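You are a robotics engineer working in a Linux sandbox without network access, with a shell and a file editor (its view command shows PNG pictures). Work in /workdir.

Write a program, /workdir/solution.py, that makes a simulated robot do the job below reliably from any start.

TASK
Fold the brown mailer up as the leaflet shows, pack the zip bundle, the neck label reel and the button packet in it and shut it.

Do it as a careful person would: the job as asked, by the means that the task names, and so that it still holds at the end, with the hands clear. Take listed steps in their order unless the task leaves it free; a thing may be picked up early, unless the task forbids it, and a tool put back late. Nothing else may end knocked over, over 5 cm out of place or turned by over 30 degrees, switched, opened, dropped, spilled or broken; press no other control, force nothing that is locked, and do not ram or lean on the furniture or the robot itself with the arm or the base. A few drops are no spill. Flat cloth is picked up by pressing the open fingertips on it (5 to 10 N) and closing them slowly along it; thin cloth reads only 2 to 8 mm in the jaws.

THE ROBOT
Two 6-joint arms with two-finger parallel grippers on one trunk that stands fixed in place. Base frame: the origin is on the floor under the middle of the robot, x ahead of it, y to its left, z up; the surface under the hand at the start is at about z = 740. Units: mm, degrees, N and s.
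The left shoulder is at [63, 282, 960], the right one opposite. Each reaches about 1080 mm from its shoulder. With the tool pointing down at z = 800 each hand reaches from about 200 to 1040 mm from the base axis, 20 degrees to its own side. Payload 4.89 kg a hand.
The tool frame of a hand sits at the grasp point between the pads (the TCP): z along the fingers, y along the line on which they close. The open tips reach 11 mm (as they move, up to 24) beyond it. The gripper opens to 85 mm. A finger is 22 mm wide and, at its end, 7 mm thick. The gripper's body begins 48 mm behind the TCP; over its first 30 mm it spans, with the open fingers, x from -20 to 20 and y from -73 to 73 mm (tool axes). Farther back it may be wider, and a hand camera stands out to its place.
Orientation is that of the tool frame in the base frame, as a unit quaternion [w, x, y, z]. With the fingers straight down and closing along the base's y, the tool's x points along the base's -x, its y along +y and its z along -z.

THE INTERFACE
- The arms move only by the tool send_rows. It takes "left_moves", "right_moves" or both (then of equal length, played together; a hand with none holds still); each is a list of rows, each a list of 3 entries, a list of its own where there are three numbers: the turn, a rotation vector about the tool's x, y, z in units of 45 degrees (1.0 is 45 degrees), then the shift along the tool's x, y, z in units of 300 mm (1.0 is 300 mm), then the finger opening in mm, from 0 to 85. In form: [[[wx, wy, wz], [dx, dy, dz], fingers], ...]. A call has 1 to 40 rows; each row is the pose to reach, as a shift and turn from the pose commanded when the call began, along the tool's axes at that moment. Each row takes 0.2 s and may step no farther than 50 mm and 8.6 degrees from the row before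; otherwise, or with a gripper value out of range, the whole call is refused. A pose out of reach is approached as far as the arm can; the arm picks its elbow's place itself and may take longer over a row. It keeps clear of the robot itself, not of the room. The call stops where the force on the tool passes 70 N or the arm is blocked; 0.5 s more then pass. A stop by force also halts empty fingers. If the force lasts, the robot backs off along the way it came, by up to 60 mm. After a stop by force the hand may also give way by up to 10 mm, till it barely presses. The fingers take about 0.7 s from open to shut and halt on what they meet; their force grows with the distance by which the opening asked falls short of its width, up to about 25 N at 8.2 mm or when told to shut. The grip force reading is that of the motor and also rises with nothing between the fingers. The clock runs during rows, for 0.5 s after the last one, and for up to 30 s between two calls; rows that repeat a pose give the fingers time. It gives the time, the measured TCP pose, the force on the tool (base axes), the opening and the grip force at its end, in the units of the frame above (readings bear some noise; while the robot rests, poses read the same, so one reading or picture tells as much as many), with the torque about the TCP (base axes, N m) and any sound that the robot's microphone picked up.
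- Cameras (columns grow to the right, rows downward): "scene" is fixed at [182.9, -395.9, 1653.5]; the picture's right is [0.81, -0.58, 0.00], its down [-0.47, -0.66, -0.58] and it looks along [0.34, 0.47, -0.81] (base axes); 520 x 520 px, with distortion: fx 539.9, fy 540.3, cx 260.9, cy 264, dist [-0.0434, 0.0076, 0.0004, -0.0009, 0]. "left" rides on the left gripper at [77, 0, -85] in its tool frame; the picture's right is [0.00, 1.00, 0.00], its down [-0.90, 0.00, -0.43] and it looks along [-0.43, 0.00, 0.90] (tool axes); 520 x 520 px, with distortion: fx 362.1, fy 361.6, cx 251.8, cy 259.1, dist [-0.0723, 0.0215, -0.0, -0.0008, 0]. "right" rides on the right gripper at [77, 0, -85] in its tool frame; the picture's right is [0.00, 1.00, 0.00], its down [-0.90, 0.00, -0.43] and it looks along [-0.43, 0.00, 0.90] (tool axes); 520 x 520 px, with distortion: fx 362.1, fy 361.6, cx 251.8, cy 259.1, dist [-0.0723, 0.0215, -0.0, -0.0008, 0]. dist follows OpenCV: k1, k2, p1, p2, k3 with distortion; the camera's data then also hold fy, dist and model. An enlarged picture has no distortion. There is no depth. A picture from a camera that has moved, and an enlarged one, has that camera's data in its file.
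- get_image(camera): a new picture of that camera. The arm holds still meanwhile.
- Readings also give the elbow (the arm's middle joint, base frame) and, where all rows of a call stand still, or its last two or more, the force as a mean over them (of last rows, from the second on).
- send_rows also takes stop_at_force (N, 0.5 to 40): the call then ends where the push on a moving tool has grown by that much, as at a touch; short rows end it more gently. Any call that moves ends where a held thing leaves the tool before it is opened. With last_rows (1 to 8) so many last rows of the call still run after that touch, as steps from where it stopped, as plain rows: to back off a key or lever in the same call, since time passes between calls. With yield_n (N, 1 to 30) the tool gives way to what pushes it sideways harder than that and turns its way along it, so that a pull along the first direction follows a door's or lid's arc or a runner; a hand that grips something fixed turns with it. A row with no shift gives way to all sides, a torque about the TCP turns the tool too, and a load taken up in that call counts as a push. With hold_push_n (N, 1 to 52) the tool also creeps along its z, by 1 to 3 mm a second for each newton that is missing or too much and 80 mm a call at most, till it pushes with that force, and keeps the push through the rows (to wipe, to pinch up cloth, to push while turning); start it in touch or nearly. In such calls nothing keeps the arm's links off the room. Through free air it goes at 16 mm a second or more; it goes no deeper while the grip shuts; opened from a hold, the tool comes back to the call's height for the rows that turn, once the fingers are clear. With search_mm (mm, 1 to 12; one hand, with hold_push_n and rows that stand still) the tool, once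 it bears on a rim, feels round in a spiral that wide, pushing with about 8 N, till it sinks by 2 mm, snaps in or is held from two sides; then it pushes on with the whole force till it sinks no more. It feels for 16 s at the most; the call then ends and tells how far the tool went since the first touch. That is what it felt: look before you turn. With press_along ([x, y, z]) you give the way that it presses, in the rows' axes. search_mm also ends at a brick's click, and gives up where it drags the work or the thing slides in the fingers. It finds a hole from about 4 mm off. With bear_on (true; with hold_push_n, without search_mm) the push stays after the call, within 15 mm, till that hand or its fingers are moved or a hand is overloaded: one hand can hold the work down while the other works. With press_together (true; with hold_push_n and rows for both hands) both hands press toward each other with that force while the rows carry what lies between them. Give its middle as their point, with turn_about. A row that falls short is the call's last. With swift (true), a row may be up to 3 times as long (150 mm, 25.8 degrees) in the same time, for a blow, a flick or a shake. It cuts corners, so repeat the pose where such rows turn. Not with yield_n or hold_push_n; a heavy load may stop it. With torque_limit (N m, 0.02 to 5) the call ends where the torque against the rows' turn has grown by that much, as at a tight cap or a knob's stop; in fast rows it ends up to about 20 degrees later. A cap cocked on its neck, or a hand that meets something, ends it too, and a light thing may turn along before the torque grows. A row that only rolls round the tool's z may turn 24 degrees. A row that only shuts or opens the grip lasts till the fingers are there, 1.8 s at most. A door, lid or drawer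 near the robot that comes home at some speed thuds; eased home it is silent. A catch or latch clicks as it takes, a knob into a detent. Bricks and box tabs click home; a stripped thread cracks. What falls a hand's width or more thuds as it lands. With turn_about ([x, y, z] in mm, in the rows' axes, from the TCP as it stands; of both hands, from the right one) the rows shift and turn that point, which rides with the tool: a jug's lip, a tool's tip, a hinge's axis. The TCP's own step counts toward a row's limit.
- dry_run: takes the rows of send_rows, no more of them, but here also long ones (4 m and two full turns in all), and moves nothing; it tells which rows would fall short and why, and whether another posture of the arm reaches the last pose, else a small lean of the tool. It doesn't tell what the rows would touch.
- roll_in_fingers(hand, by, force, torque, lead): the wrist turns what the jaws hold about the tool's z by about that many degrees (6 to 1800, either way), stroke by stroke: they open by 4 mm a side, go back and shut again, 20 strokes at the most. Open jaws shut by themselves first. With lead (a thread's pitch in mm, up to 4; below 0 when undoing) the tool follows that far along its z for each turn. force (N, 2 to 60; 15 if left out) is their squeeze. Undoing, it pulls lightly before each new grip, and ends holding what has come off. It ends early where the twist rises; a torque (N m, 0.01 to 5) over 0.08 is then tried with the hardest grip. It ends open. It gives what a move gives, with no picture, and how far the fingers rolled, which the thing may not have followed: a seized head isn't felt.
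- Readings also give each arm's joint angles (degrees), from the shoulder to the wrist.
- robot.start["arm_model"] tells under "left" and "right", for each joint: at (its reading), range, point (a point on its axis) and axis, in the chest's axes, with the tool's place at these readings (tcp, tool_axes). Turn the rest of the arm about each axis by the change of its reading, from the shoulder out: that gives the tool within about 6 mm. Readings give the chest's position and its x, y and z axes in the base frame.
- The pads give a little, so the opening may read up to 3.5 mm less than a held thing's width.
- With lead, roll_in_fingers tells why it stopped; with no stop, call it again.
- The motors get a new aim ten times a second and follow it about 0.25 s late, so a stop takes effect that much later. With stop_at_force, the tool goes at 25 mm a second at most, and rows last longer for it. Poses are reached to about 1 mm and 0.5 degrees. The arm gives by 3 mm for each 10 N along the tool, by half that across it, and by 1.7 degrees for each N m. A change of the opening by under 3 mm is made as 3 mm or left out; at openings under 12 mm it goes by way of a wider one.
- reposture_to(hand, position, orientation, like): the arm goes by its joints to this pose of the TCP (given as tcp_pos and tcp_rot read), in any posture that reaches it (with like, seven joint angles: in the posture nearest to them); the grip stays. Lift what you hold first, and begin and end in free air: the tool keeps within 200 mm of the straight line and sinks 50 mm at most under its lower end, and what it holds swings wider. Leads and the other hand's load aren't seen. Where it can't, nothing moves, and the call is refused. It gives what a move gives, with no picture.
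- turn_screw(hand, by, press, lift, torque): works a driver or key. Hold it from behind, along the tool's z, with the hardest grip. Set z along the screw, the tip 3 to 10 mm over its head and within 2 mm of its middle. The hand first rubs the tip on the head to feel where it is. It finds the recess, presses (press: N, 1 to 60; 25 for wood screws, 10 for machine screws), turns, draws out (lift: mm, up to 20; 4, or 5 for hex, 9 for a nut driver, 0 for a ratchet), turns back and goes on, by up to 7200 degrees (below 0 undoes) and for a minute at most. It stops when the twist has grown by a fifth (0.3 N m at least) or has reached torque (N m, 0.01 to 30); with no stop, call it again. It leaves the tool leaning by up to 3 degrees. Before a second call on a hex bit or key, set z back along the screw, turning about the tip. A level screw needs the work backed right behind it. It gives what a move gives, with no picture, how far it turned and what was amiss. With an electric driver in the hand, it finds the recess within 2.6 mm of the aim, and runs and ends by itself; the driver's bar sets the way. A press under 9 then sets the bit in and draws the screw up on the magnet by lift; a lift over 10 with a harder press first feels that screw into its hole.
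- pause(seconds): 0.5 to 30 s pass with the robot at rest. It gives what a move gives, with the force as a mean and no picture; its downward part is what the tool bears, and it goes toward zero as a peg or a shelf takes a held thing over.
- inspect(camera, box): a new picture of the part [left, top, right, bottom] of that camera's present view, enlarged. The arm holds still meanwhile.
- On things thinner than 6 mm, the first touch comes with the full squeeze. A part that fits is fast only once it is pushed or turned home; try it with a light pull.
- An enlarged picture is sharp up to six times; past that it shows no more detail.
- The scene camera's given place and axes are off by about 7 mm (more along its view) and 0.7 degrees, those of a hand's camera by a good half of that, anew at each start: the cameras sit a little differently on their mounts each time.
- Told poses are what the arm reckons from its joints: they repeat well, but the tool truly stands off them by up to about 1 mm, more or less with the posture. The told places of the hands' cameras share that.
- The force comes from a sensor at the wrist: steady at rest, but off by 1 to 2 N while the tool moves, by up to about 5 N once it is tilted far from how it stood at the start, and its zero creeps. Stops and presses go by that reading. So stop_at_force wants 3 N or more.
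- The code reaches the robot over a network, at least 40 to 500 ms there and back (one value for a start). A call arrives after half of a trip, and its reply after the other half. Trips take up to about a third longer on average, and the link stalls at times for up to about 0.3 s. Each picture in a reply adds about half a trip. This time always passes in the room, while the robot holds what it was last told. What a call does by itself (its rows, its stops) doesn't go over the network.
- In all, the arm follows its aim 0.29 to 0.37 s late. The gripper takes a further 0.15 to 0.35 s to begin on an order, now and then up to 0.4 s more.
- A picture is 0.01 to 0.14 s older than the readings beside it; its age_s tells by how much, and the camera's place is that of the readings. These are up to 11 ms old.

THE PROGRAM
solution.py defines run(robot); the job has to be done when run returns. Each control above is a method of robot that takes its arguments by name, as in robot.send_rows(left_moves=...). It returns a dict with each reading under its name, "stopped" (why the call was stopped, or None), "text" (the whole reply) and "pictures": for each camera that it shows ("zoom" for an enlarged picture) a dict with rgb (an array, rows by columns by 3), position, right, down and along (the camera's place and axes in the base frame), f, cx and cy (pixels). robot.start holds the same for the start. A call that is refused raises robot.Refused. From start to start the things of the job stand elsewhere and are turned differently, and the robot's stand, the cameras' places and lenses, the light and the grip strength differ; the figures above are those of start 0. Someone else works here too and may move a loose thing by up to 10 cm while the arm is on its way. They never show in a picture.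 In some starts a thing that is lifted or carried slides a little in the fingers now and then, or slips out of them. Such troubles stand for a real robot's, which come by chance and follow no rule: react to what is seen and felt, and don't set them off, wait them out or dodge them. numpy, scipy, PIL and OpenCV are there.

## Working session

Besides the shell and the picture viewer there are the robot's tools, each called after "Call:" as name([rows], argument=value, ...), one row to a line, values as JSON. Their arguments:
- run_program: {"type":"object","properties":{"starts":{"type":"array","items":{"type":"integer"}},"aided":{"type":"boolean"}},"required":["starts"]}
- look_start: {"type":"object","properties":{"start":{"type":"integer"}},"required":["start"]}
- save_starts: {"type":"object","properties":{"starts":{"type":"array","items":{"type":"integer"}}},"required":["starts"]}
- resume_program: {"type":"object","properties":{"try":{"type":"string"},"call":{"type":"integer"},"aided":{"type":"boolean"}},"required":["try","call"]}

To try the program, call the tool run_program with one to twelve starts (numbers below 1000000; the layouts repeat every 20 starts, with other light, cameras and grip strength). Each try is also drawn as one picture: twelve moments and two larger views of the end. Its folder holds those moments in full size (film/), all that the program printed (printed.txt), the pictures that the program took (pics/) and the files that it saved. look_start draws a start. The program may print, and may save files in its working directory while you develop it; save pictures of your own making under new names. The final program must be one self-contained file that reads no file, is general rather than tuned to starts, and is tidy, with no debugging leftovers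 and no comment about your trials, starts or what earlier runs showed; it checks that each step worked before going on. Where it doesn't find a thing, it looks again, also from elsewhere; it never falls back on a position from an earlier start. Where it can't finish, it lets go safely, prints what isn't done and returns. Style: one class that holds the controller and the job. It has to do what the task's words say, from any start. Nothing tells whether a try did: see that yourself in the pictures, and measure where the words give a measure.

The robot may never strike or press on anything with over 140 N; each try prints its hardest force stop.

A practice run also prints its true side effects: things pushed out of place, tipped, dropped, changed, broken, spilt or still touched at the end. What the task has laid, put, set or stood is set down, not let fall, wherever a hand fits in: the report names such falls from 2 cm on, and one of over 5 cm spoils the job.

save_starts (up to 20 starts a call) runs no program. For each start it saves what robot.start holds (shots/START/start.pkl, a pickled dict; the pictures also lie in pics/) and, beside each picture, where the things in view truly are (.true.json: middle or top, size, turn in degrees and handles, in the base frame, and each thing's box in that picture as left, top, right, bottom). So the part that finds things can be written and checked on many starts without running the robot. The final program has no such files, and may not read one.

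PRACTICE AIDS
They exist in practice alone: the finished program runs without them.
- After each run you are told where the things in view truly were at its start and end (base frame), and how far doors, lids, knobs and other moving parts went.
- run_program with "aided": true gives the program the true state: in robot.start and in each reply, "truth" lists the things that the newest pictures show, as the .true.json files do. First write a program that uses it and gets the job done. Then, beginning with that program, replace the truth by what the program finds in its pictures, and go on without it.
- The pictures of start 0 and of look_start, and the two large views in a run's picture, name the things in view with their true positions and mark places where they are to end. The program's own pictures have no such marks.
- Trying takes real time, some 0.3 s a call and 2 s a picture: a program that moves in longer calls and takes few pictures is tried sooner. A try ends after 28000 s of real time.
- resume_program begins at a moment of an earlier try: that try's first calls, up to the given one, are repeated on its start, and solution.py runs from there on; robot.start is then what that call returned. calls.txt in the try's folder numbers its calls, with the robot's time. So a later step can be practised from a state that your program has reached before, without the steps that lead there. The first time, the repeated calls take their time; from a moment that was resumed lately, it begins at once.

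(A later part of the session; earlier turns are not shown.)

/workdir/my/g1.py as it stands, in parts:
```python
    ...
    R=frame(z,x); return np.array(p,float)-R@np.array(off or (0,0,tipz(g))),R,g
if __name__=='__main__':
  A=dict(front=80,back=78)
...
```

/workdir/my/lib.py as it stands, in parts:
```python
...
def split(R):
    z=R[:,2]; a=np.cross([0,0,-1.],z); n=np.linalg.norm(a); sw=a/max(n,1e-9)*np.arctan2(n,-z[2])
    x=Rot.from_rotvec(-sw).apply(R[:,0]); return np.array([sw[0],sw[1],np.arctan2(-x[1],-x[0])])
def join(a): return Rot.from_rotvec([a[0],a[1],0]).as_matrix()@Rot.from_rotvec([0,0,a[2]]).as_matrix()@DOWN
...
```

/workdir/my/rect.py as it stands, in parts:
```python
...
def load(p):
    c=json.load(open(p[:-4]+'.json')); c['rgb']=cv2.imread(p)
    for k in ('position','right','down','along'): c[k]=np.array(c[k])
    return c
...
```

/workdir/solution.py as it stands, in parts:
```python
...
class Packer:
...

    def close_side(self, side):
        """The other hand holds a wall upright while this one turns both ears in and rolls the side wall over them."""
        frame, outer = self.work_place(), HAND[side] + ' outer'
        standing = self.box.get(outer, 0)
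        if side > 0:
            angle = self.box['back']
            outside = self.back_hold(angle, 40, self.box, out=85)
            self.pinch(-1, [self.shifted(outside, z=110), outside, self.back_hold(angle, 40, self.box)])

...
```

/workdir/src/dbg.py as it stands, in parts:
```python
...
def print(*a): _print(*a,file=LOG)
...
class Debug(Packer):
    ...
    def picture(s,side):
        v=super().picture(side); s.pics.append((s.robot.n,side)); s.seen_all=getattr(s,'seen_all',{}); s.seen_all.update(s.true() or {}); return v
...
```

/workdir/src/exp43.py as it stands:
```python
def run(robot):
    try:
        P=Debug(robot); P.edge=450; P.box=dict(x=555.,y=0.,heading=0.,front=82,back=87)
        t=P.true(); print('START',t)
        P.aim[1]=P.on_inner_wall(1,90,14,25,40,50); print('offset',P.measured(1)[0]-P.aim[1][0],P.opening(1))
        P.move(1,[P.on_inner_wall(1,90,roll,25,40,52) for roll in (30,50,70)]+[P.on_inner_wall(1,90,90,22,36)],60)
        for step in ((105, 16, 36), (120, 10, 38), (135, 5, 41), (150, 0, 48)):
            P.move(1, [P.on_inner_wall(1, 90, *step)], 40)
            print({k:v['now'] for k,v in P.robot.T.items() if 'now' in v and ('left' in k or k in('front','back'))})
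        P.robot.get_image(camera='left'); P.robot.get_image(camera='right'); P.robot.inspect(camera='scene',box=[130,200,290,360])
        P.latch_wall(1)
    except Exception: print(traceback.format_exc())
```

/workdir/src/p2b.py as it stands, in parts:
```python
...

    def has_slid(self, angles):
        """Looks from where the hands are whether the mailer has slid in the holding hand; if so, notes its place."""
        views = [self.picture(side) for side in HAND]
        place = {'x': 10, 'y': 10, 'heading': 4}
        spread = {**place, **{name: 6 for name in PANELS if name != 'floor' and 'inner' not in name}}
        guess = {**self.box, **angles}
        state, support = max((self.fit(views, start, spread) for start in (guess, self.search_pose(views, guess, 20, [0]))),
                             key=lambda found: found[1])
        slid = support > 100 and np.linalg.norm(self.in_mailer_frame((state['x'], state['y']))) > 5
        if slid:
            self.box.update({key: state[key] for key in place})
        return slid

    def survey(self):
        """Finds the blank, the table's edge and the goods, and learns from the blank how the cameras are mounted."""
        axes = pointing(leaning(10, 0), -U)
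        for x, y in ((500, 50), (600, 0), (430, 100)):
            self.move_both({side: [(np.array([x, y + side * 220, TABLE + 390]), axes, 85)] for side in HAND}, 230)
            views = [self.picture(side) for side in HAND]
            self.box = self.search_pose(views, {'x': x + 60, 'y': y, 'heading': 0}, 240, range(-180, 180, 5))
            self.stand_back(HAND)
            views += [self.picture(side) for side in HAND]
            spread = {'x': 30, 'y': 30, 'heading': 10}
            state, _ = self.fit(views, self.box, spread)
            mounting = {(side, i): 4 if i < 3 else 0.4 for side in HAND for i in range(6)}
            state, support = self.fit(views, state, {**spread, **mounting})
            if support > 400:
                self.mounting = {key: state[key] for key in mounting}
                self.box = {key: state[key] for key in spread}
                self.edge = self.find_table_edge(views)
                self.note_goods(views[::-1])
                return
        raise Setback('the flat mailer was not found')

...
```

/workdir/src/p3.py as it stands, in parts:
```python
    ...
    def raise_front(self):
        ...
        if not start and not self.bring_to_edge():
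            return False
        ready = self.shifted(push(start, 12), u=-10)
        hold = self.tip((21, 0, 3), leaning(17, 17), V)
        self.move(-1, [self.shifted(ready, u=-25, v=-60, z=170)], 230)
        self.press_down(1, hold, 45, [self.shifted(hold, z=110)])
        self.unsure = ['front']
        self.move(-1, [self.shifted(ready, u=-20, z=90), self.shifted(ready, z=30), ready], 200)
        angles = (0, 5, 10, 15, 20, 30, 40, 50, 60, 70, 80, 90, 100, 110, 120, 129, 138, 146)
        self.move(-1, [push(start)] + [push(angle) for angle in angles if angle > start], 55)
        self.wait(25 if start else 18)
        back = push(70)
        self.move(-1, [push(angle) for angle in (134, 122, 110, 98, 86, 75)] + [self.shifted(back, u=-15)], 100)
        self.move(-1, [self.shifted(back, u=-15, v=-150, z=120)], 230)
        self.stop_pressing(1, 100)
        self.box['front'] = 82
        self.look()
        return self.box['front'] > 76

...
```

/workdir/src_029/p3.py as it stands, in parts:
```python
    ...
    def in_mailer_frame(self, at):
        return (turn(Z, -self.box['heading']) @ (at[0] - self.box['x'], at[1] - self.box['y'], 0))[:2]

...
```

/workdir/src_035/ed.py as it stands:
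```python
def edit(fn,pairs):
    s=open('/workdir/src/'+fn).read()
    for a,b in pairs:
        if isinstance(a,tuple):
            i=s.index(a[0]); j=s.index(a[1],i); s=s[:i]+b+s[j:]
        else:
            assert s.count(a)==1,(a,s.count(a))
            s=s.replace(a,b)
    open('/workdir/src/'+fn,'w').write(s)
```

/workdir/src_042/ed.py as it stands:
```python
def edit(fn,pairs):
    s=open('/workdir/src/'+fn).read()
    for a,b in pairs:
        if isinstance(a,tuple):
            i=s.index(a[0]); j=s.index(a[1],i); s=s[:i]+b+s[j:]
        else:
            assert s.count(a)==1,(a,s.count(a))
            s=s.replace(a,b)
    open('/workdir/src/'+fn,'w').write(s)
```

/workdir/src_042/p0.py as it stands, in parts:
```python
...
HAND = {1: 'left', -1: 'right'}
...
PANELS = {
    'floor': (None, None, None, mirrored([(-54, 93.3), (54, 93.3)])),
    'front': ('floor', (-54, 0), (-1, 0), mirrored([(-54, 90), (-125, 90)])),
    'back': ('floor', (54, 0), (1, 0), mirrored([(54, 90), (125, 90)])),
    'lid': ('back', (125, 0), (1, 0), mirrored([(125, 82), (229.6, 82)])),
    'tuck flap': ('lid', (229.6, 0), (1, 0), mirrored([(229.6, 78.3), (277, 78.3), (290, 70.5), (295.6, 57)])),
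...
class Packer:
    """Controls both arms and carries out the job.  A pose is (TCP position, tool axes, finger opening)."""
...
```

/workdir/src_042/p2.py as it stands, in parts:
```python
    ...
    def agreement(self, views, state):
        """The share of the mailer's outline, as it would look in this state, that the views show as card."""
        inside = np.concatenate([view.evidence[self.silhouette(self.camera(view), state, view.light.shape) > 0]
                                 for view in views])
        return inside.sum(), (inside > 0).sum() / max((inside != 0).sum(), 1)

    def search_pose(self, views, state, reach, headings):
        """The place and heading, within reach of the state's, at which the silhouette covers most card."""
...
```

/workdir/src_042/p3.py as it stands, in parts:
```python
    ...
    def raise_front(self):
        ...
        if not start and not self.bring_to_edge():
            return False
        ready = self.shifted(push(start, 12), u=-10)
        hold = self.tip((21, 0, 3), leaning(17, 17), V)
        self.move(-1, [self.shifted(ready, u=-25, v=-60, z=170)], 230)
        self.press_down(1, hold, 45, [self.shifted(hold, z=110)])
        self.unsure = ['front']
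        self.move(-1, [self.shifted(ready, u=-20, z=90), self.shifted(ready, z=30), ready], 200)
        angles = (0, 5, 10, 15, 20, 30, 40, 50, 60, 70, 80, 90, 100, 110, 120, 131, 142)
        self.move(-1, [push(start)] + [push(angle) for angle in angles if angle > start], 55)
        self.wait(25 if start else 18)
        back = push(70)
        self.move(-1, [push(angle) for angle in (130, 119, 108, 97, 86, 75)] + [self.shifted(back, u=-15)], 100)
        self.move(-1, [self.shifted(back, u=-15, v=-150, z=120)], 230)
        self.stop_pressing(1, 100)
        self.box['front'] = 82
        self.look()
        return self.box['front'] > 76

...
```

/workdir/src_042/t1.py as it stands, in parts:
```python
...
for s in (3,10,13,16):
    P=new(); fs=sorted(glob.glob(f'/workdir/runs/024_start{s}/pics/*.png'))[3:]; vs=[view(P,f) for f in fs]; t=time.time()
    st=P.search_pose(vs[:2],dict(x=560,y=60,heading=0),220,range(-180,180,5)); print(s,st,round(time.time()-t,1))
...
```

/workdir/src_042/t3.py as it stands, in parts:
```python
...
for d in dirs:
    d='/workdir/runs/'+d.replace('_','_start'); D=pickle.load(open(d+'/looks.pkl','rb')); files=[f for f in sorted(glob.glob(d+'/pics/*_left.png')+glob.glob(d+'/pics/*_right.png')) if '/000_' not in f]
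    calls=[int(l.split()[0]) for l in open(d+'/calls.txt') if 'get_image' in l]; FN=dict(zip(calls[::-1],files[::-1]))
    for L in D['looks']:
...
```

```bash
cd /workdir; cp final_042.py solution.py; for s in 103 121 122 124; do echo "#### $s"; grep -E "GLANCE|INJECT|Setback|RESULT.*False|STOP [^t]|LOOK.*raise_front.*f=8|Not done" runs/046_start$s/log.txt | sed -E 's/ +/ /g; s/close_side/cs/' | cut -c1-170; done
```

```text
#### 103
LOOK #51 raise_front [551.7 2.4 -1.3] f=85 Lid=-2 tF=2 lfe=-5 lbe=-2 lO=-3 lT=3 rfe=-5 (489 0.98) ERR [ 0.7 -0.6 -0.3] 
 #75 stop_pressing:289 |l p[ 9. 178. 65.] e[ -1.8 -19.8 -77.3] F[-0. -2. -1.] o69.3 c[-1.9 0.6] z1 h1 f=81 b=79 lfe=-5 STOP stopped in row 3 (left hand): the held thing l
GLANCE #89 cs 1 left back ear False [-2.7 6.3 1. ](84) [-2.4 -4.3 0.2](166) TRUE [-1.8 -0.7 0. ] b=87 lbe=52 rfe=-5
GLANCE #99 cs 1 left front ear True [-2.1 -6.7 0.1](205) [-2.1 -9.6 0.2](205) TRUE [-1.8 -1.7 0. ] b=87 lfe=52 lbe=83 rfe=-5
GLANCE #103 cs 1 left front ear False [-0.3 1.8 0.1](212) [-0.2 2.1 0.1](208) TRUE [ 0.3 6.1 -0.1] b=87 lfe=58 lbe=83 rfe=-5
GLANCE #114 cs 1 left outer False [0.9 3.3 0.2](240) [0.9 3.3 0.2](240) TRUE [ 1.3 4.1 -0.1] b=87 lO=7 lT=14 lI=14 rfe=-5
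 #134 latch_wall:1055 |l p[-11. 85. 92.] e[ 0.6 -3.8 7.9] F[-0. -1. -0.] o0.0 c[1.3 7.1] z2 h-0 b=88 lfe=90 lbe=90 lO=90 lT=95 lI=85 STOP stopped in row 6 (left hand): th
GLANCE #153 cs -1 right back ear False [-2.4 -3.5 0.6](142) [-2.5 3.2 0.3](142) TRUE [-2. 0.9 0.1] f=90 lfe=90 lbe=90 lO=90 lT=94 lI=86 rbe=50
GLANCE #163 cs -1 right front ear False [-2.8 -0.6 -0. ](74) [-2.8 -0.5 -0. ](74) TRUE [-2. 0.9 0.1] f=90 lfe=90 lbe=90 lO=90 lT=94 lI=86 rfe=50 rbe=83
GLANCE #174 cs -1 right outer False [-1.7 -0.4 -0. ](103) [-1.7 -0.1 -0. ](100) TRUE [-1. 0.9 0.1] f=90 b=89 lfe=90 lbe=90 lO=90 lT=94 lI=86 rO=9 rT=6 rI=6
 #213 pack:778 |l p[-21. 221. 145.] e[ -1.1 181.2 -0.8] F[ 0. 1. -1.] o20.3 c[-1.4 0.4] z1 h0 f=90 b=89 lfe=90 lbe=90 lO=90 lT=94 lI=86 STOP stopped in row 4 (left hand):
Setback: the zip bundle is not in the fingers
GLANCE #304 fold_wing -1 right wing False [-0.5 0.1 -0.4](110) [-0.6 0.1 -0.5](109) TRUE [0. 0. 0.] f=90 b=91 Lid=2 lfe=90 lbe=90 lO=90 lT=94 lI=86 rbe=90 rW=54 rT=92
GLANCE #322 fold_wing 1 left wing False [-0.3 -0.7 -0. ](132) [-0.3 -0.7 -0. ](132) TRUE [-1.3 0.1 0.2] b=91 Lid=2 lbe=90 lW=52 lT=94 rfe=90 rbe=90 rW=90 rO=90 rT=92 rI=8
 #328 stop_pressing:289 |r p[ -0. -137. 111.] e[ -0.8 24. -16.1] F[0. 1. 0.] o65.5 c[-0.3 0.1] z1 h0 lbe=90 lW=91 lO=90 lT=94 rfe=90 rbe=90 rW=90 rO=90 rT=92 rI=88 STOP s
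 #348 shut:1228 |l p[-42. 10. 104.] e[14.6 0.1 2.6] F[ 3. -1. 2.] o42.3 c[-0.8 0.6] z1 h-0 f=90 Lid=82 tF=97 lW=91 lT=94 rfe=90 rbe=90 rW=90 rO=90 rT=92 rI=88 STOP stoppe
 #353 stop_pressing:289 |r p[ -1. -137. 134.] e[ -2. 4.8 -14.1] F[0. 1. 0.] o69.6 c[-0.8 0.6] z1 h-0 f=89 Lid=91 tF=88 lW=91 lT=94 rfe=90 rbe=90 rW=90 rO=90 rT=92 rI=88 S
#### 121
LOOK #51 raise_front [453.9 2.8 -1.8] f=85 Lid=-2 tF=2 lW=2 lO=-2 lT=3 rO=-2 rT=3 (485 0.99) ERR [-0.1 -1.2 0.2] 
 #75 stop_pressing:289 |l p[ 8. 179. 75.] e[ -1.8 -17.8 -67.8] F[-1. -1. -0.] o68.5 c[-0.8 1.2] z2 h1 f=80 b=79 STOP stopped in row 3 (left hand): the held thing left the
INJECT offset left back ear 9
GLANCE #89 cs 1 left back ear False [-2.3 -1.4 0.5](124) [-2.1 -6.7 0.3](114) TRUE [-0.9 -8.1 0.3] b=87 lbe=52
INJECT offset left front ear 9
GLANCE #99 cs 1 left front ear True [ -0. -14. -0.1](228) [ -0.2 -15.2 -0.1](194) TRUE [ 0.1 -17.1 -0.7] b=87 lfe=45 lbe=79
GLANCE #103 cs 1 left front ear False [-0.3 -2.3 0.2](182) [-0.2 -5. 0.6](111) TRUE [ 0.1 -3.1 0.4] b=87 lfe=49 lbe=79
INJECT offset left outer 9
GLANCE #114 cs 1 left outer True [ -1.4 -11.7 0.5](260) [ -1.4 -11.7 0.5](260) TRUE [ -1.9 -13.1 0.4] b=87 lO=9 lT=5 lI=4
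 #125 latch_wall:1046 |l p[-12. 87. 32.] e[0.3 0.4 0. ] F[-1. 0. -0.] o15.3 c[-0.5 -0.4] z2 h-0 f=83 b=87 lfe=89 lbe=90 lO=90 lT=70 lI=106 STOP stopped in row 2 (left han
INJECT offset right back ear 9
GLANCE #154 cs -1 right back ear False [ -0.4 -14.7 -0. ](81) [-0.5 -0.8 0.3](154) TRUE [-0.2 -6.9 0.1] f=90 lfe=90 lbe=90 lO=90 lT=92 lI=87 rbe=50
INJECT offset right front ear 9
GLANCE #164 cs -1 right front ear False [-0.9 1.1 -0.1](45) [ -0.5 -16.6 -0.5](67) TRUE [ -0.2 -15.9 0.1] f=90 lfe=90 lbe=90 lO=90 lT=92 lI=87 rfe=59 rbe=87
INJECT offset right outer 9
GLANCE #175 cs -1 right outer False [ 0.5 1. -0.3](64) [ 0.2 -24.7 -0.4](99) TRUE [ 0.8 -22.9 0.1] f=90 b=88 lfe=90 lbe=90 lO=90 lT=92 lI=87 rfe=86 rO=4 rT=21 rI=28
 #189 latch_wall:1049 |r p[ -9. -88. 51.] e[ 2.7 2.1 19.2] F[-0. 2. 4.] o0.0 c[ 1.8 -27.9] z2 h0 f=90 b=88 lfe=90 lO=90 lT=92 lI=87 rfe=89 rbe=89 rO=89 rT=98 rI=63 STOP s
Setback: stopped in row 5 (right hand): the force on the tool passed its limit at 81 N (the readings are from after the stop); the commanded pose is now the measured one
 #213 latch_wall:1046 |r p[-12. -86. 32.] e[-0.1 0.5 0.1] F[ 0. -1. -1.] o17.2 c[-0.7 1.3] z2 h-0 f=90 lfe=90 lbe=90 lO=90 lT=92 lI=88 rfe=90 rbe=90 rO=90 rT=80 rI=99 STO
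INJECT offset right wing 9
GLANCE #315 fold_wing -1 right wing True [-0.8 -8. -0.2](102) [-0.9 -8. -0.2](105) TRUE [-1. -8. 0.] f=90 b=91 lfe=90 lbe=90 lO=90 lT=92 lI=88 rbe=90 rW=53 rT=93
GLANCE #319 fold_wing -1 right wing False [-0. 0. 0.](114) [-0. 0. -0.](113) TRUE [-0.1 0. 0.2] f=90 b=90 lfe=90 lbe=90 lO=90 lT=92 lI=88 rbe=90 rW=55 rT=93
INJECT offset left wing 9
GLANCE #337 fold_wing 1 left wing True [ -0.5 -10.3 0.1](129) [ -0.5 -10.3 0. ](120) TRUE [-1. -8.3 0.2] b=91 Lid=2 lbe=90 lW=52 lT=92 rfe=90 rbe=90 rW=91 rO=90 rT=93 rI=
GLANCE #341 fold_wing 1 left wing False [ 0.1 -0.1 -0.1](129) [ 0.1 -0.1 -0.1](129) TRUE [-0.4 2. 0.1] b=91 lbe=90 lW=54 lT=92 rfe=90 rbe=90 rW=91 rO=90 rT=93 rI=86
 #347 stop_pressing:289 |r p[ -0. -132. 109.] e[ 0.1 29. -18.4] F[ 0. 0. -1.] o69.2 c[0.6 2. ] z1 h0 lbe=90 lW=90 lO=90 lT=92 rfe=90 rbe=90 rW=91 rO=90 rT=93 rI=86 STOP s
 #365 shut:1227 |l p[-29. 11. 114.] e[-0.1 0.8 2.3] F[0. 1. 3.] o44.8 c[-0.3 0.7] z1 h0 f=90 Lid=66 tF=109 lW=90 lT=92 rfe=90 rbe=90 rW=91 rO=90 rT=93 rI=86 STOP stopped 
 #372 stop_pressing:289 |r p[ -1. -132. 128.] e[ -1.9 10.5 -17.6] F[ 0. -0. -0.] o68.7 c[-1.4 1.7] z1 h0 f=89 Lid=91 tF=88 lW=90 lT=92 rfe=90 rbe=90 rW=91 rO=90 rT=93 rI=
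#### 122
Setback: the neck label reel is not in the fingers
LOOK #65 raise_front [554.7 6.9 0.2] f=86 Lid=-2 tF=2 lfe=-8 lO=-2 lT=3 rfe=-8 rO=-2 rT=3 (491 0.98) ERR [1.7 0.9 0.2] 
 #89 stop_pressing:289 |l p[ 10. 184. 85.] e[ -1.1 -12.4 -57.1] F[ 2. -1. -0.] o69.5 c[-2.5 -0.3] z1 h0 f=83 b=79 lfe=-8 STOP stopped in row 4 (left hand): the held thing
INJECT offset left back ear -9
GLANCE #103 cs 1 left back ear True [-2.3 10.2 0.3](212) [-2.2 1.5 0.3](172) TRUE [-2.7 8.1 -0.2] b=87 lbe=52 rfe=-8
GLANCE #107 cs 1 left back ear False [ 0.3 -3.3 -0.2](212) [ 0.2 0. -0.2](225) TRUE [ 0.6 -2.1 -0.5] b=87 lbe=54 rfe=-8
INJECT offset left front ear -9
GLANCE #117 cs 1 left front ear False [ 0.6 0.6 -0.3](217) [ 0.6 -5.6 -0.2](210) TRUE [ 0.6 5.9 -0.5] b=87 lfe=52 lbe=83 rfe=-8
INJECT offset left outer -9
GLANCE #128 cs 1 left outer True [ 1.5 15.1 0.1](254) [ 1.5 15.2 0.1](264) TRUE [ 1.6 12.9 -0.5] b=87 lO=5 lT=14 lI=15 rfe=-8
INJECT offset right back ear -9
GLANCE #167 cs -1 right back ear True [ -2.4 -12.8 0.7](82) [-2.5 9.6 1. ](154) TRUE [-2.3 9.5 0.8] f=90 lfe=90 lbe=90 lO=90 lT=93 lI=86 rbe=52
GLANCE #171 cs -1 right back ear False [ 1.1 0.6 -0.9](86) [ 1.1 0.6 -0.9](92) TRUE [ 0.2 -0.1 -0.3] f=90 lfe=90 lbe=90 lO=90 lT=93 lI=86 rbe=55
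INJECT offset right front ear -9
GLANCE #181 cs -1 right front ear False [ 0.1 -14.2 -0.3](61) [ 0.9 10.1 -1. ](60) TRUE [ 0.2 8.9 -0.3] f=90 lfe=90 lbe=90 lO=90 lT=93 lI=86 rfe=53 rbe=85
INJECT offset right outer -9
GLANCE #192 cs -1 right outer False [ 0.8 10.4 -0.8](84) [ 1.2 18.4 -1. ](100) TRUE [ 0.2 17.9 -0.3] f=90 b=90 lfe=90 lbe=90 lO=90 lT=93 lI=86 rO=8 rT=4 rI=4
RESULT cs -1 False
GLANCE #232 cs -1 right outer False [-0.3 1.3 -0.2](92) [-0.3 1.4 -0.1](92) TRUE [-0.8 0.4 0.4] f=90 b=89 lfe=90 lbe=90 lO=90 lT=93 lI=86 rO=10 rT=7 rI=6
RESULT cs -1 False
GLANCE #272 cs -1 right outer False [-1.7 -0.6 -0.2](85) [-1.6 -0.1 -0.1](81) TRUE [-2.3 -0.6 0.5] f=90 b=89 lfe=90 lbe=90 lO=90 lT=93 lI=86 rO=4 rT=114 rI=68
RESULT cs -1 False
GLANCE #312 cs -1 right outer False [-1.1 -0.6 -0.4](83) [-1.1 -0.3 -0.4](78) TRUE [-1. -1.4 0.2] f=90 b=89 lfe=90 lbe=90 lO=90 lT=93 lI=86 rfe=97 rO=4 rT=111 rI=69
RESULT cs -1 False
GLANCE #352 cs -1 right outer False [-0.8 -0.7 -0.8](79) [-0.8 -0.5 -0.8](80) TRUE [-0.8 -1. 0.1] f=90 b=89 lfe=90 lbe=90 lO=90 lT=93 lI=86 rO=4 rT=113 rI=68
RESULT cs -1 False
Not done: closing the right side, packing the zip bundle, packing the neck label reel, packing the button packet, bending the tuck flap, folding the right wing, folding t
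#### 124
LOOK #51 raise_front [407.5 4.3 -4.7] f=86 Lid=-2 lfe=-7 lO=-3 lT=4 rfe=-6 rO=-2 rT=3 (478 0.98) ERR [0.5 1.3 0.3] lO-3 lT+3
 #75 stop_pressing:289 |l p[ 7. 177. 61.] e[ -2. -20.6 -81.2] F[ 1. -0. -2.] o69.9 c[-1.4 -1. ] z1 h0 f=83 b=79 lfe=-7 STOP stopped in row 3 (left hand): the held thing l
GLANCE #89 cs 1 left back ear False [-0.7 3. 0.8](125) [-0.9 1.3 0.6](125) TRUE [-1.3 -1.7 0.1] b=87 lfe=-7 lbe=50 rfe=-7
GLANCE #99 cs 1 left front ear False [ 0.6 -3.2 -0.1](72) [-0.1 -9. 0.2](67) TRUE [-0.3 -1.7 0.1] b=87 lfe=52 lbe=83 rfe=-7
GLANCE #110 cs 1 left outer False [-2.5 -3. 0.7](77) [-2.6 -2.7 0.6](75) TRUE [-2.3 -2.7 0.1] f=85 b=87 lfe=83 lO=9 lT=5 lI=5 rfe=-7
 #121 latch_wall:1046 |l p[-12. 88. 33.] e[-0.5 1.4 0.7] F[-2. 5. 1.] o9.1 c[-2.3 -1.7] z2 h0 f=85 b=87 lfe=90 lbe=90 lO=90 lT=70 lI=110 rfe=-7 STOP stopped in row 2 (lef
GLANCE #150 cs -1 right back ear False [-0.2 -2.6 0.3](103) [-0.2 1.7 0.3](88) TRUE [-1.9 -0.5 0.3] f=90 b=89 lfe=90 lbe=90 lO=90 lT=93 lI=86 rfe=-7 rbe=52
GLANCE #160 cs -1 right front ear False [-0.4 -0.2 -0.1](65) [-0.4 -0.2 -0.1](65) TRUE [-1.9 -0.5 0.3] f=90 b=89 lfe=90 lbe=90 lO=90 lT=93 lI=86 rfe=53 rbe=85
GLANCE #171 cs -1 right outer False [-0.8 1. 0.1](103) [-0.7 1.3 0.1](102) TRUE [-1.9 -0.5 0.3] f=90 b=89 lfe=90 lbe=90 lO=90 lT=93 lI=86 rfe=83 rO=8 rT=7 rI=7
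GLANCE #293 fold_wing -1 right wing False [1.1 1.2 0.4](184) [1.1 1.2 0.4](150) TRUE [-1. 0. 0.] f=90 b=91 lfe=90 lbe=90 lO=90 lT=93 lI=86 rbe=90 rW=55 rT=93
GLANCE #311 fold_wing 1 left wing False [-1. -0.1 -0.1](129) [-1. -0.1 -0.1](129) TRUE [-1.4 -1.2 -0. ] f=90 b=91 Lid=2 lbe=90 lW=50 lT=93 rfe=90 rbe=90 rW=90 rO=90 rT=93
 #317 stop_pressing:289 |r p[ -1. -132. 112.] e[ -1.8 29.5 -15.9] F[-1. -0. 2.] o70.3 c[-1.4 -1.2] z1 h-0 tF=64 lbe=90 lW=89 lO=90 lT=93 rfe=90 rbe=90 rW=90 rO=90 rT=93 r
 #337 shut:1228 |l p[-39. 11. 105.] e[17.3 0.7 3.6] F[ 1. -0. 2.] o44.5 c[-0.9 -0.9] z1 h0 f=90 Lid=81 tF=98 lW=89 lT=93 rfe=90 rbe=90 rW=90 rO=90 rT=93 rI=86 STOP stoppe
 #342 stop_pressing:289 |r p[ -1. -132. 132.] e[ -1.4 10.2 -16.7] F[-0. 0. 2.] o70.3 c[-0.9 -0.9] z1 h0 f=89 Lid=91 tF=88 lW=89 lT=93 rfe=90 rbe=90 rW=90 rO=90 rT=93 rI=8
```

```bash
cd /workdir/src; grep -n "passed its limit" ../runs/046_start103/log.txt | cut -c1-330; python3 - <<'EOF'
from ed import edit
edit('p3.py',[('120, 129, 138, 146)','120, 131, 142)'),('for angle in (134, 122, 110, 98, 86, 75)]','for angle in (130, 119, 108, 97, 86, 75)]')])
EOF
cat > t4.py <<'EOF'
# replays the logged glances offline with offsets: t4.py KEY RUNDIR...
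import sys,pickle,time; from off import *
from multiprocessing import Pool
key=sys.argv[1]; jobs=[]
for d in sys.argv[2:]:
    d='/workdir/runs/'+d.replace('_','_start'); D=pickle.load(open(d+'/glances.pkl','rb')); files=[f for f in sorted(glob.glob(d+'/pics/*_left.png')+glob.glob(d+'/pics/*_right.png')) if '/000_' not in f]
    calls=[int(l.split()[0]) for l in open(d+'/calls.txt') if 'get_image' in l]; FN=dict(zip(calls[::-1],files[::-1]))
    for L in D['glances']:
        if key in list(L['angles'])[0]: jobs.append((d,D['tint'],D['mounting'],L,{h:FN[n] for n,h in L['pics']}))
def job(a):
    d,tint,mount,L,F=a; t=L['true']; out=[]
    for du,dv in ((0,0),(0,-7),(0,7),(2,-12),(-2,12),(0,-20),(0,20)):
        P=new(); P.table_tint=tint; P.mounting=mount; P.box={**L['before'],'x':t['x']+du,'y':t['y']+dv}; P.stand_back=lambda s:None
        def pic(h): P.robot.f=F[h]; return Packer.picture(P,h)
        P.picture=pic; sup=[]
        def fit(*a): r=Packer.fit(P,*a); sup.append(r[1]); return r
        P.fit=fit
        t0=time.time(); r=P.has_slid(L['angles'])
        out.append(f"{'T' if r else 'f'}{P.box['x']-t['x']:+.0f},{P.box['y']-t['y']:+.0f}")
    return f"{d[-3:]} {L['pics'][0][0]} {list(L['angles'])[0]:16s} "+' '.join(f'{o:8s}' for o in out)+f' {sup} {time.time()-t0:.1f}s'
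if __name__=='__main__':
    cv2.setNumThreads(1)
    with Pool(os.cpu_count()) as p: print('\n'.join(p.map(job,jobs)))
EOF
nproc; python3 - <<'EOF'
from ed import edit
edit('p2b.py',[(('    def has_slid','    def survey'),'''    def has_slid(self, angles):
        """Looks from where the hands are whether the mailer has slid in the holding hand; if so, notes its place."""
        views = [self.picture(side) for side in HAND]
        place = {'x': 10, 'y': 10, 'heading': 4}
        spread = {**place, **{name: 6 for name in PANELS if name != 'floor' and 'inner' not in name}}
        guesses = [{**self.box, **angles}, self.search_pose(views, {**self.box, **angles}, 24, [0])]
        state, support = max((self.fit(views, guess, spread) for guess in guesses), key=lambda found: found[1])
        slid = support > 55 and np.linalg.norm(self.in_mailer_frame((state['x'], state['y']))) > 5
        if slid:
            self.box.update({key: state[key] for key in place})
        return slid

''')])
EOF
export OMP_NUM_THREADS=1 OPENBLAS_NUM_THREADS=1; time timeout 550 python3 t4.py outer 046_103 046_121 046_122 046_124
```

```text
128:  #134 latch_wall:1055 |l p[-11.  85.  92.] e[ 0.6 -3.8  7.9] F[-0. -1. -0.] o0.0 c[1.3 7.1] z2 h-0 b=88 lfe=90 lbe=90 lO=90 lT=95 lI=85 STOP stopped in row 6 (left hand): the force on the tool passed its limit at 83 N (the readings are from after the 
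2
103 113 left outer       f+0,+0   T-0,-1   T-0,-1   T-0,-1   T-0,-1   T-0,-1   T-0,-1   [239, 240] 0.3s
103 173 right outer      f+0,+0   T-1,-1   T-1,-1   T-1,-2   T-1,-1   T-1,-2   T-1,-1   [99, 98] 0.3s
121 113 left outer       f+0,+0   T+1,+1   T+1,+1   T+1,+1   T+1,+1   T+1,+1   T+1,+1   [260, 260] 0.3s
121 174 right outer      f+0,+0   T-1,-2   T-1,-2   T-1,-2   T-1,-2   T-1,-2   T-1,-2   [56, 100] 0.3s
122 127 left outer       f+0,+0   T-0,+2   f+0,+7   T-0,+2   T-0,+2   T-0,+2   T-0,+2   [258, 256] 0.3s
122 191 right outer      f+0,+0   T+1,+1   T+1,+1   T+1,+1   T+1,+1   T+1,+1   T+1,+1   [98, 102] 0.3s
122 231 right outer      f+0,+0   T+0,+1   T+0,+1   T+0,+1   T+0,+1   T+0,+1   T+0,+1   [91, 92] 0.3s
122 271 right outer      f+0,+0   T+1,-0   T+1,+0   T+1,-0   T+1,+0   T+1,+0   T+1,+0   [79, 82] 0.3s
122 311 right outer      f+0,+0   T-0,+1   T-0,+1   T-0,+1   T-0,+1   T-0,+1   T-0,+1   [82, 81] 0.3s
122 351 right outer      f+0,+0   T-0,-0   T+0,+0   T-0,-0   T+0,+0   T+0,+0   T-0,+0   [54, 83] 0.3s
124 109 left outer       f+0,+0   T-0,+0   T-0,-0   T-0,-0   T-0,+0   T-0,+0   T-0,-0   [66, 76] 0.3s
124 170 right outer      f+0,+0   T+1,+1   T+1,+2   T+1,+1   T+1,+2   T+1,+2   T+1,+2   [103, 105] 0.3s
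real	0m12.094s
user	0m23.117s
sys	0m0.368s
```

```bash
cd /workdir; sed -n 1044,1058p runs/046_start103/solution.py; sed -n 114,132p runs/046_start103/log.txt | sed -E 's/ +/ /g' | cut -c1-175; cd src; export OMP_NUM_THREADS=1 OPENBLAS_NUM_THREADS=1; timeout 550 python3 t4.py wing 046_103 046_121 046_124
```

```text
        self.move(side, [self.astride(side, 44, 22)], 40)
        for opening in (44, 34, 25, 17, 11, 0):
            self.move(side, [self.astride(side, opening, 8)] * 2, 40)
        closed = self.opening(side) < 14
        if closed:
            self.move(side, [self.astride(side, 0, z) for z in (-6, -6, 8)], 20)
        self.grip(side, 26)
        self.move(side, [self.astride(side, 10, z)[:2] + (26,) for z in (8, 92)], 100)
        self.grip(side, 0)
        self.move(side, [self.astride(side, 0, 82)], 60)
        for force in (20, 25, 28):
            self.touch(side, self.shifted(self.astride(side, 0, 60), v=-side), force)
        self.move(side, [self.shifted(self.aim[side], z=45)], 100)
        self.move(side, [self.shifted(self.aim[side], -25, side * 60, 30)])
        self.box.update({f'{HAND[side]} {part}': 90 for part in ('outer', 'top', 'front ear', 'back ear')},
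 #120 close_side:1099 |l p[-12. 79. 58.] e[-0.2 0.7 1.1] F[-1. 5. 5.] o34.8 c[0.3 2.1] z1 h1 f=85 b=87 lfe=91 lbe=92 lO=90 lT=93 lI=52
 #121 latch_wall:1044 |l p[-12. 75. 45.] e[0.4 1.8 1.9] F[-1. 8. 7.] o46.1 c[0.3 4.1] z1 h1 f=85 b=87 lfe=90 lbe=90 lO=90 lT=94 lI=49
 #122 latch_wall:1046 |l p[-11. 76. 36.] e[1.2 3.3 6.5] F[-1. 16. 18.] o46.7 c[0.3 3.1] z1 h1 f=85 b=87 lfe=91 lbe=93 lO=90 lT=94 lI=55
 #123 latch_wall:1046 |l p[-12. 82. 33.] e[-0. 3.4 2.3] F[-3. 15. 9.] o28.7 c[0.3 1.1] z1 h1 f=85 b=87 lfe=92 lbe=94 lO=90 lT=90 lI=72
 #124 latch_wall:1046 |l p[-12. 83. 32.] e[ 0.1 -0. 0.9] F[-2. 5. 6.] o28.1 c[0.3 2.1] z1 h1 f=85 b=87 lfe=92 lbe=94 lO=90 lT=88 lI=75 rbe=2
 #125 latch_wall:1046 |l p[-12. 87. 33.] e[0.2 0.1 1.2] F[2. 3. 5.] o21.2 c[-0.7 3.1] z1 h1 f=85 b=87 lfe=90 lbe=90 lO=90 lT=77 lI=93
 #126 latch_wall:1046 |l p[-12. 90. 33.] e[-0.3 0.8 1.4] F[-0. 4. 6.] o14.8 c[-0.7 3.1] z1 h1 f=85 b=87 lfe=90 lbe=90 lO=90 lT=70 lI=105
 #127 latch_wall:1046 |l p[-12. 92. 33.] e[-0.4 2.1 1.5] F[-0. 8. 4.] o9.6 c[-0.7 2.1] z2 h1 f=85 b=87 lfe=90 lbe=90 lO=90 lT=71 lI=109 rbe=2
 #128 latch_wall:1049 |l p[-13. 92. 32.] e[-0.6 1.9 0.6] F[-2. 10. 4.] o9.6 c[-0.7 2.1] z2 h1 f=85 b=87 lfe=90 lbe=90 lO=90 lT=78 lI=102 rbe=2
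 #129 latch_wall:1050 |l p[-12. 90. 32.] e[ 0.1 -0.5 0.3] F[ 0. 1. -1.] o26.4 c[0.3 5.1] z2 h-0 f=85 b=87 lfe=90 lbe=90 lO=90 lT=78 lI=101
 #130 latch_wall:1051 |l p[-13. 90. 116.] e[-0.6 -0.6 -0. ] F[-0. 0. -1.] o26.4 c[1.3 5.1] z2 h-0 b=87 lfe=90 lbe=90 lO=90 lT=78 lI=101
 #131 latch_wall:1052 |l p[-13. 89. 116.] e[-0.6 -0.7 -0. ] F[ 0. 0. -1.] o0.0 c[1.3 6.1] z2 h-0 b=87 lfe=90 lbe=90 lO=90 lT=78 lI=101
 #132 latch_wall:1053 |l p[-13. 89. 106.] e[-0.7 -0.8 0.5] F[-0. 1. -0.] o0.0 c[1.3 6.1] z2 h-0 b=87 lfe=90 lbe=90 lO=90 lT=78 lI=101
 #133 latch_wall:1055 |l p[-12. 89. 97.] e[-0.4 -0.2 13.2] F[-2. 0. 4.] o0.0 c[1.3 6.1] z2 h-0 b=88 lfe=90 lbe=90 lO=90 lT=94 lI=86 STOP touch heard: click, click
 #134 latch_wall:1055 |l p[-11. 85. 92.] e[ 0.6 -3.8 7.9] F[-0. -1. -0.] o0.0 c[1.3 7.1] z2 h-0 b=88 lfe=90 lbe=90 lO=90 lT=95 lI=85 STOP stopped in row 6 (left hand): the for
 #135 latch_wall:1055 |l p[-12. 85. 92.] e[ 0.5 -3.9 7.8] F[-4. 2. 18.] o0.0 c[1.3 7.1] z2 h-0 b=88 lfe=90 lbe=90 lO=90 lT=95 lI=85
 #136 latch_wall:1056 |l p[-12. 86. 129.] e[ 0.4 -3.6 -0.1] F[-0. 0. -1.] o0.0 c[1.3 6.1] z2 h-0 b=88 lfe=90 lbe=90 lO=90 lT=95 lI=85
 #137 latch_wall:1057 |l p[-37. 146. 158.] e[-0.1 -2.9 -0.3] F[ 0. -0. -1.] o0.0 c[1.3 7.1] z2 h-0 b=88 lfe=90 lT=95 rfe=-5
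 #138 close_side:1104 |r p[ 57. -92. 52.] e[1. 0.5 2.2] F[ 1. -0. 2.] o38.0 c[1.3 7.1] z2 h-0 b=88 lfe=90 lT=95 rfe=-5
103 303 right wing       f+0,+0   T-0,+0   T-0,+0   T-1,+0   T-0,+0   T-0,+0   T-0,+0   [110, 110] 0.3s
103 321 left wing        f+0,+0   T+1,-1   T+1,-1   T+1,-1   T+1,-1   T+1,-1   T-1,-1   [168, 132] 0.3s
121 314 right wing       f+0,+0   T+0,-0   T+0,-0   T+0,-0   T+0,-0   f+0,-20  T+0,+0   [103, 102] 0.3s
121 318 right wing       f+0,+0   T+0,+0   T+0,+0   T+0,+0   T+0,+0   f+0,-20  T+0,+49  [112, 162] 0.3s
121 336 left wing        f+0,+0   T+0,-2   T+0,-2   T+0,-2   T+0,-2   T+0,-2   T+0,-2   [112, 128] 0.3s
121 340 left wing        f+0,+0   f+0,-7   T+0,-2   T+0,-2   T+0,-2   T-0,-2   T-1,-2   [160, 128] 0.3s
124 292 right wing       f+0,+0   T+2,+1   T+2,+1   f+2,-12  T+2,+1   T+2,+1   T+2,+1   [109, 150] 0.3s
124 310 left wing        f+0,+0   T+0,+1   T+0,+1   T+0,+1   T+0,+1   T+0,+1   T+0,+1   [129, 129] 0.3s
```

```bash
cd /workdir/src; python3 - <<'EOF'
from ed import edit
edit('p2b.py',[('''        state, support = max((self.fit(views, guess, spread) for guess in guesses), key=lambda found: found[1])
        slid = support > 55 and''','''        state, support = max((self.fit(views, guess, spread) for guess in guesses),
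                             key=lambda found: self.agreement(views, found[0])[0])
        slid = support > 55 and''')])
edit('t4.py',[("sup.append(r[1])","sup.append((r[1],*np.round(P.agreement(a[0],r[0]),2).tolist()))")])
EOF
export OMP_NUM_THREADS=1 OPENBLAS_NUM_THREADS=1; timeout 550 python3 t4.py "" 046_103 046_121 046_122 046_124 | sort -k4,5 | cut -c1-150
```

```text
103 152 right back ear   f+0,+0   T-1,+2   f+0,+7   T-0,+2   T-0,+6   T-0,-5   T-0,+2   [(105, 157515.0, 0.98), (125, 159523.0, 0.99)] 0.3s
103 88 left back ear    f+0,+0   f+0,-7   f+0,+7   T-2,+4   T-1,+5   T-1,-4   T-1,+6   [(198, 169564.0, 0.96), (171, 163890.0, 0.93)] 0.3s
121 153 right back ear   f+0,+0   f+0,-7   T+0,-0   f+2,-12  T-0,-4   T-2,-27  T-0,+3   [(152, 161838.0, 0.98), (153, 153174.0, 0.98)] 0.3s
121 88 left back ear    T-2,+8   T-1,+7   f+0,+7   T-2,+8   f-2,+12  T-1,-7   T-2,+8   [(124, 173377.0, 0.99), (57, 165910.0, 0.95)] 0.3s
122 102 left back ear    f+0,+0   T+0,+1   f+0,+7   T+0,+3   T+0,+1   T+1,-1   T+0,+2   [(214, 175444.0, 0.96), (207, 177918.0, 0.97)] 0.3s
122 106 left back ear    f+0,+0   T-0,+3   f+0,+7   T-0,-1   T-0,+6   T-0,+2   T-1,+7   [(205, 183172.0, 0.97), (200, 176566.0, 0.96)] 0.3s
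122 166 right back ear   f+0,+0   f+0,-7   T-0,-7   T-0,-4   T-0,+0   T-0,-12  T-0,+6   [(143, 161147.0, 0.97), (81, 152687.0, 0.98)] 0.3s
122 170 right back ear   f+0,+0   T+0,+0   T+1,+1   T+0,+9   f-2,+12  f+0,-20  T+0,+13  [(148, 158528.0, 0.96), (141, 158457.0, 0.98)] 0.3s
124 149 right back ear   f+0,+0   T+2,+2   T+2,+2   T+2,+2   T+2,+2   T+2,+2   T+2,+2   [(130, 150391.0, 0.95), (96, 157106.0, 0.99)] 0.3s
124 88 left back ear    T+1,+8   T+1,+7   f+0,+7   T+0,-23  f-2,+12  T+2,-5   T+2,+10  [(171, 163185.0, 0.98), (82, 150756.0, 0.91)] 0.3s
103 102 left front ear   f+0,+0   f+0,-7   T-1,-4   T-1,-5   T-1,-4   T-1,-4   T-1,-4   [(176, 156743.0, 0.98), (211, 156776.0, 0.99)] 0.3s
103 162 right front ear  f+0,+0   T-1,-1   T-1,-1   T-1,-1   T-1,-1   T-1,-1   T-1,-1   [(76, 178002.0, 0.99), (75, 177916.0, 0.99)] 0.3s
103 98 left front ear   T-0,-5   f+0,-7   T-0,-4   T-0,-7   T-0,-4   T-0,-8   T-0,-3   [(206, 154923.0, 0.99), (207, 154346.0, 0.98)] 0.3s
121 102 left front ear   f+0,+0   f+0,-7   T-1,-0   T-0,+1   T-0,+3   T-1,-2   T-0,+2   [(114, 160993.0, 0.99), (180, 161029.0, 0.99)] 0.3s
121 163 right front ear  f+0,+0   T-0,-1   T-0,-1   T-0,-1   f-2,+12  f+0,-20  T-0,-1   [(47, 159686.0, 0.94), (67, 171356.0, 0.99)] 0.3s
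121 98 left front ear   f+0,+0   T-0,+2   T-0,+2   T-0,-1   T-0,+3   f+0,-20  T-0,+3   [(230, 160019.0, 0.99), (194, 158848.0, 0.98)] 0.3s
122 116 left front ear   f+0,+0   f+0,-7   T+0,-1   T+0,-7   T+0,+2   T+0,-10  T+0,+5   [(237, 169035.0, 0.99), (235, 169037.0, 0.99)] 0.3s
122 180 right front ear  f+0,+0   T-0,-21  T+1,+1   T+1,+1   T+1,+1   T+1,+1   T+1,+1   [(61, 154281.0, 0.92), (60, 169663.0, 0.99)] 0.3s
124 159 right front ear  f+0,+0   T+2,+1   T+2,+1   T+2,+1   T+2,+2   T+2,+1   T+2,+1   [(59, 159088.0, 0.96), (67, 165324.0, 0.99)] 0.3s
124 98 left front ear   f+0,+0   f+0,-7   T+1,-1   T+0,-7   T+1,-2   T+0,-7   T+1,+2   [(68, 165424.0, 0.98), (68, 164721.0, 0.98)] 0.3s
103 113 left outer       f+0,+0   T-0,-1   T-0,-1   T-0,-1   T-0,-1   T-0,-1   T-0,-1   [(239, 87942.0, 0.95), (240, 87837.0, 0.95)] 0.3s
121 113 left outer       f+0,+0   T+1,+1   T+1,+1   T+1,+1   T+1,+1   T+1,+1   T+1,+1   [(260, 100912.0, 0.99), (260, 100897.0, 0.99)] 0.3s
122 127 left outer       f+0,+0   T-0,+2   f+0,+7   T-0,+2   T-0,+2   T-0,+2   T-0,+2   [(258, 103297.0, 0.99), (256, 98376.0, 0.96)] 0.3s
124 109 left outer       f+0,+0   T-0,+0   T-0,-0   T-0,-0   T-0,+0   T-0,+0   T-0,-0   [(66, 95870.0, 0.92), (76, 100857.0, 0.95)] 0.3s
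103 173 right outer      f+0,+0   T-1,-1   T-1,-1   T-1,-1   T-1,-1   T-1,-1   T-1,-1   [(99, 122015.0, 1.0), (98, 120608.0, 0.99)] 0.3s
121 174 right outer      f+0,+0   T-1,-1   T-1,-2   T-1,-1   T-1,-1   T-1,-2   T-1,-2   [(56, 101369.0, 0.87), (100, 111335.0, 0.92)] 0.3s
122 191 right outer      f+0,+0   T+1,+1   T+1,+1   T+1,+1   T+1,+1   T+1,+1   T+1,+1   [(98, 119604.0, 1.0), (102, 119564.0, 1.0)] 0.3s
122 231 right outer      f+0,+0   T+0,+1   T+0,+1   T+0,+1   T+0,+1   T+0,+1   T+0,+1   [(91, 117231.0, 0.99), (92, 117316.0, 0.99)] 0.3s
122 271 right outer      f+0,+0   T+1,+1   T+1,+0   T+1,+0   T+1,+0   T+1,+0   T+1,+1   [(79, 102599.0, 0.91), (82, 102208.0, 0.91)] 0.3s
122 311 right outer      f+0,+0   T-0,+1   T-0,+1   T-0,+1   T-0,+1   T-0,+1   T-0,+1   [(82, 101562.0, 0.9), (81, 101622.0, 0.9)] 0.3s
122 351 right outer      f+0,+0   T+0,+1   T+0,+0   T+0,+0   T+0,+0   T+0,+0   T-0,+0   [(54, 93157.0, 0.86), (83, 102685.0, 0.91)] 0.3s
124 170 right outer      f+0,+0   T+1,+2   T+1,+2   T+1,+2   T+1,+2   T+1,+2   T+1,+2   [(103, 112060.0, 0.99), (105, 111876.0, 0.99)] 0.3s
103 321 left wing        f+0,+0   T+1,-1   T+1,-1   T+1,-1   T+1,-1   T+1,-1   T+1,-1   [(168, 107393.0, 0.97), (132, 108120.0, 0.97)] 0.3s
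121 336 left wing        f+0,+0   T+0,-2   T+0,-2   T+0,-2   T+0,-2   T+0,-2   T+0,-2   [(112, 103019.0, 0.96), (128, 109988.0, 0.97)] 0.3s
121 340 left wing        f+0,+0   f+0,-7   T+0,-2   T+1,-2   T+0,-2   T+0,-2   T+0,-2   [(160, 108300.0, 0.97), (128, 108639.0, 0.97)] 0.3s
124 310 left wing        f+0,+0   T+0,+1   T+0,+1   T+0,+1   T+0,+1   T+0,+1   T+0,+1   [(129, 107970.0, 0.97), (129, 107980.0, 0.97)] 0.3s
103 303 right wing       f+0,+0   T-0,+0   T-0,+0   T-1,+0   T-0,+0   T-0,+0   T-0,+0   [(110, 110257.0, 0.98), (110, 110229.0, 0.98)] 0.3s
121 314 right wing       f+0,+0   T+0,-0   T+0,+0   T+0,-0   T+0,-0   T+0,+0   T+0,+0   [(103, 110583.0, 0.98), (102, 110623.0, 0.98)] 0.3s
121 318 right wing       f+0,+0   T+0,+0   T+0,+0   T+0,+0   T+0,+0   T+0,+0   T+0,+0   [(112, 110196.0, 0.98), (162, 66273.0, 0.78)] 0.3s
124 292 right wing       f+0,+0   T+2,+1   T+2,+1   T+2,+1   T+2,+1   T+2,+1   T+2,+1   [(109, 91129.0, 0.92), (150, 105791.0, 0.98)] 0.3s
```

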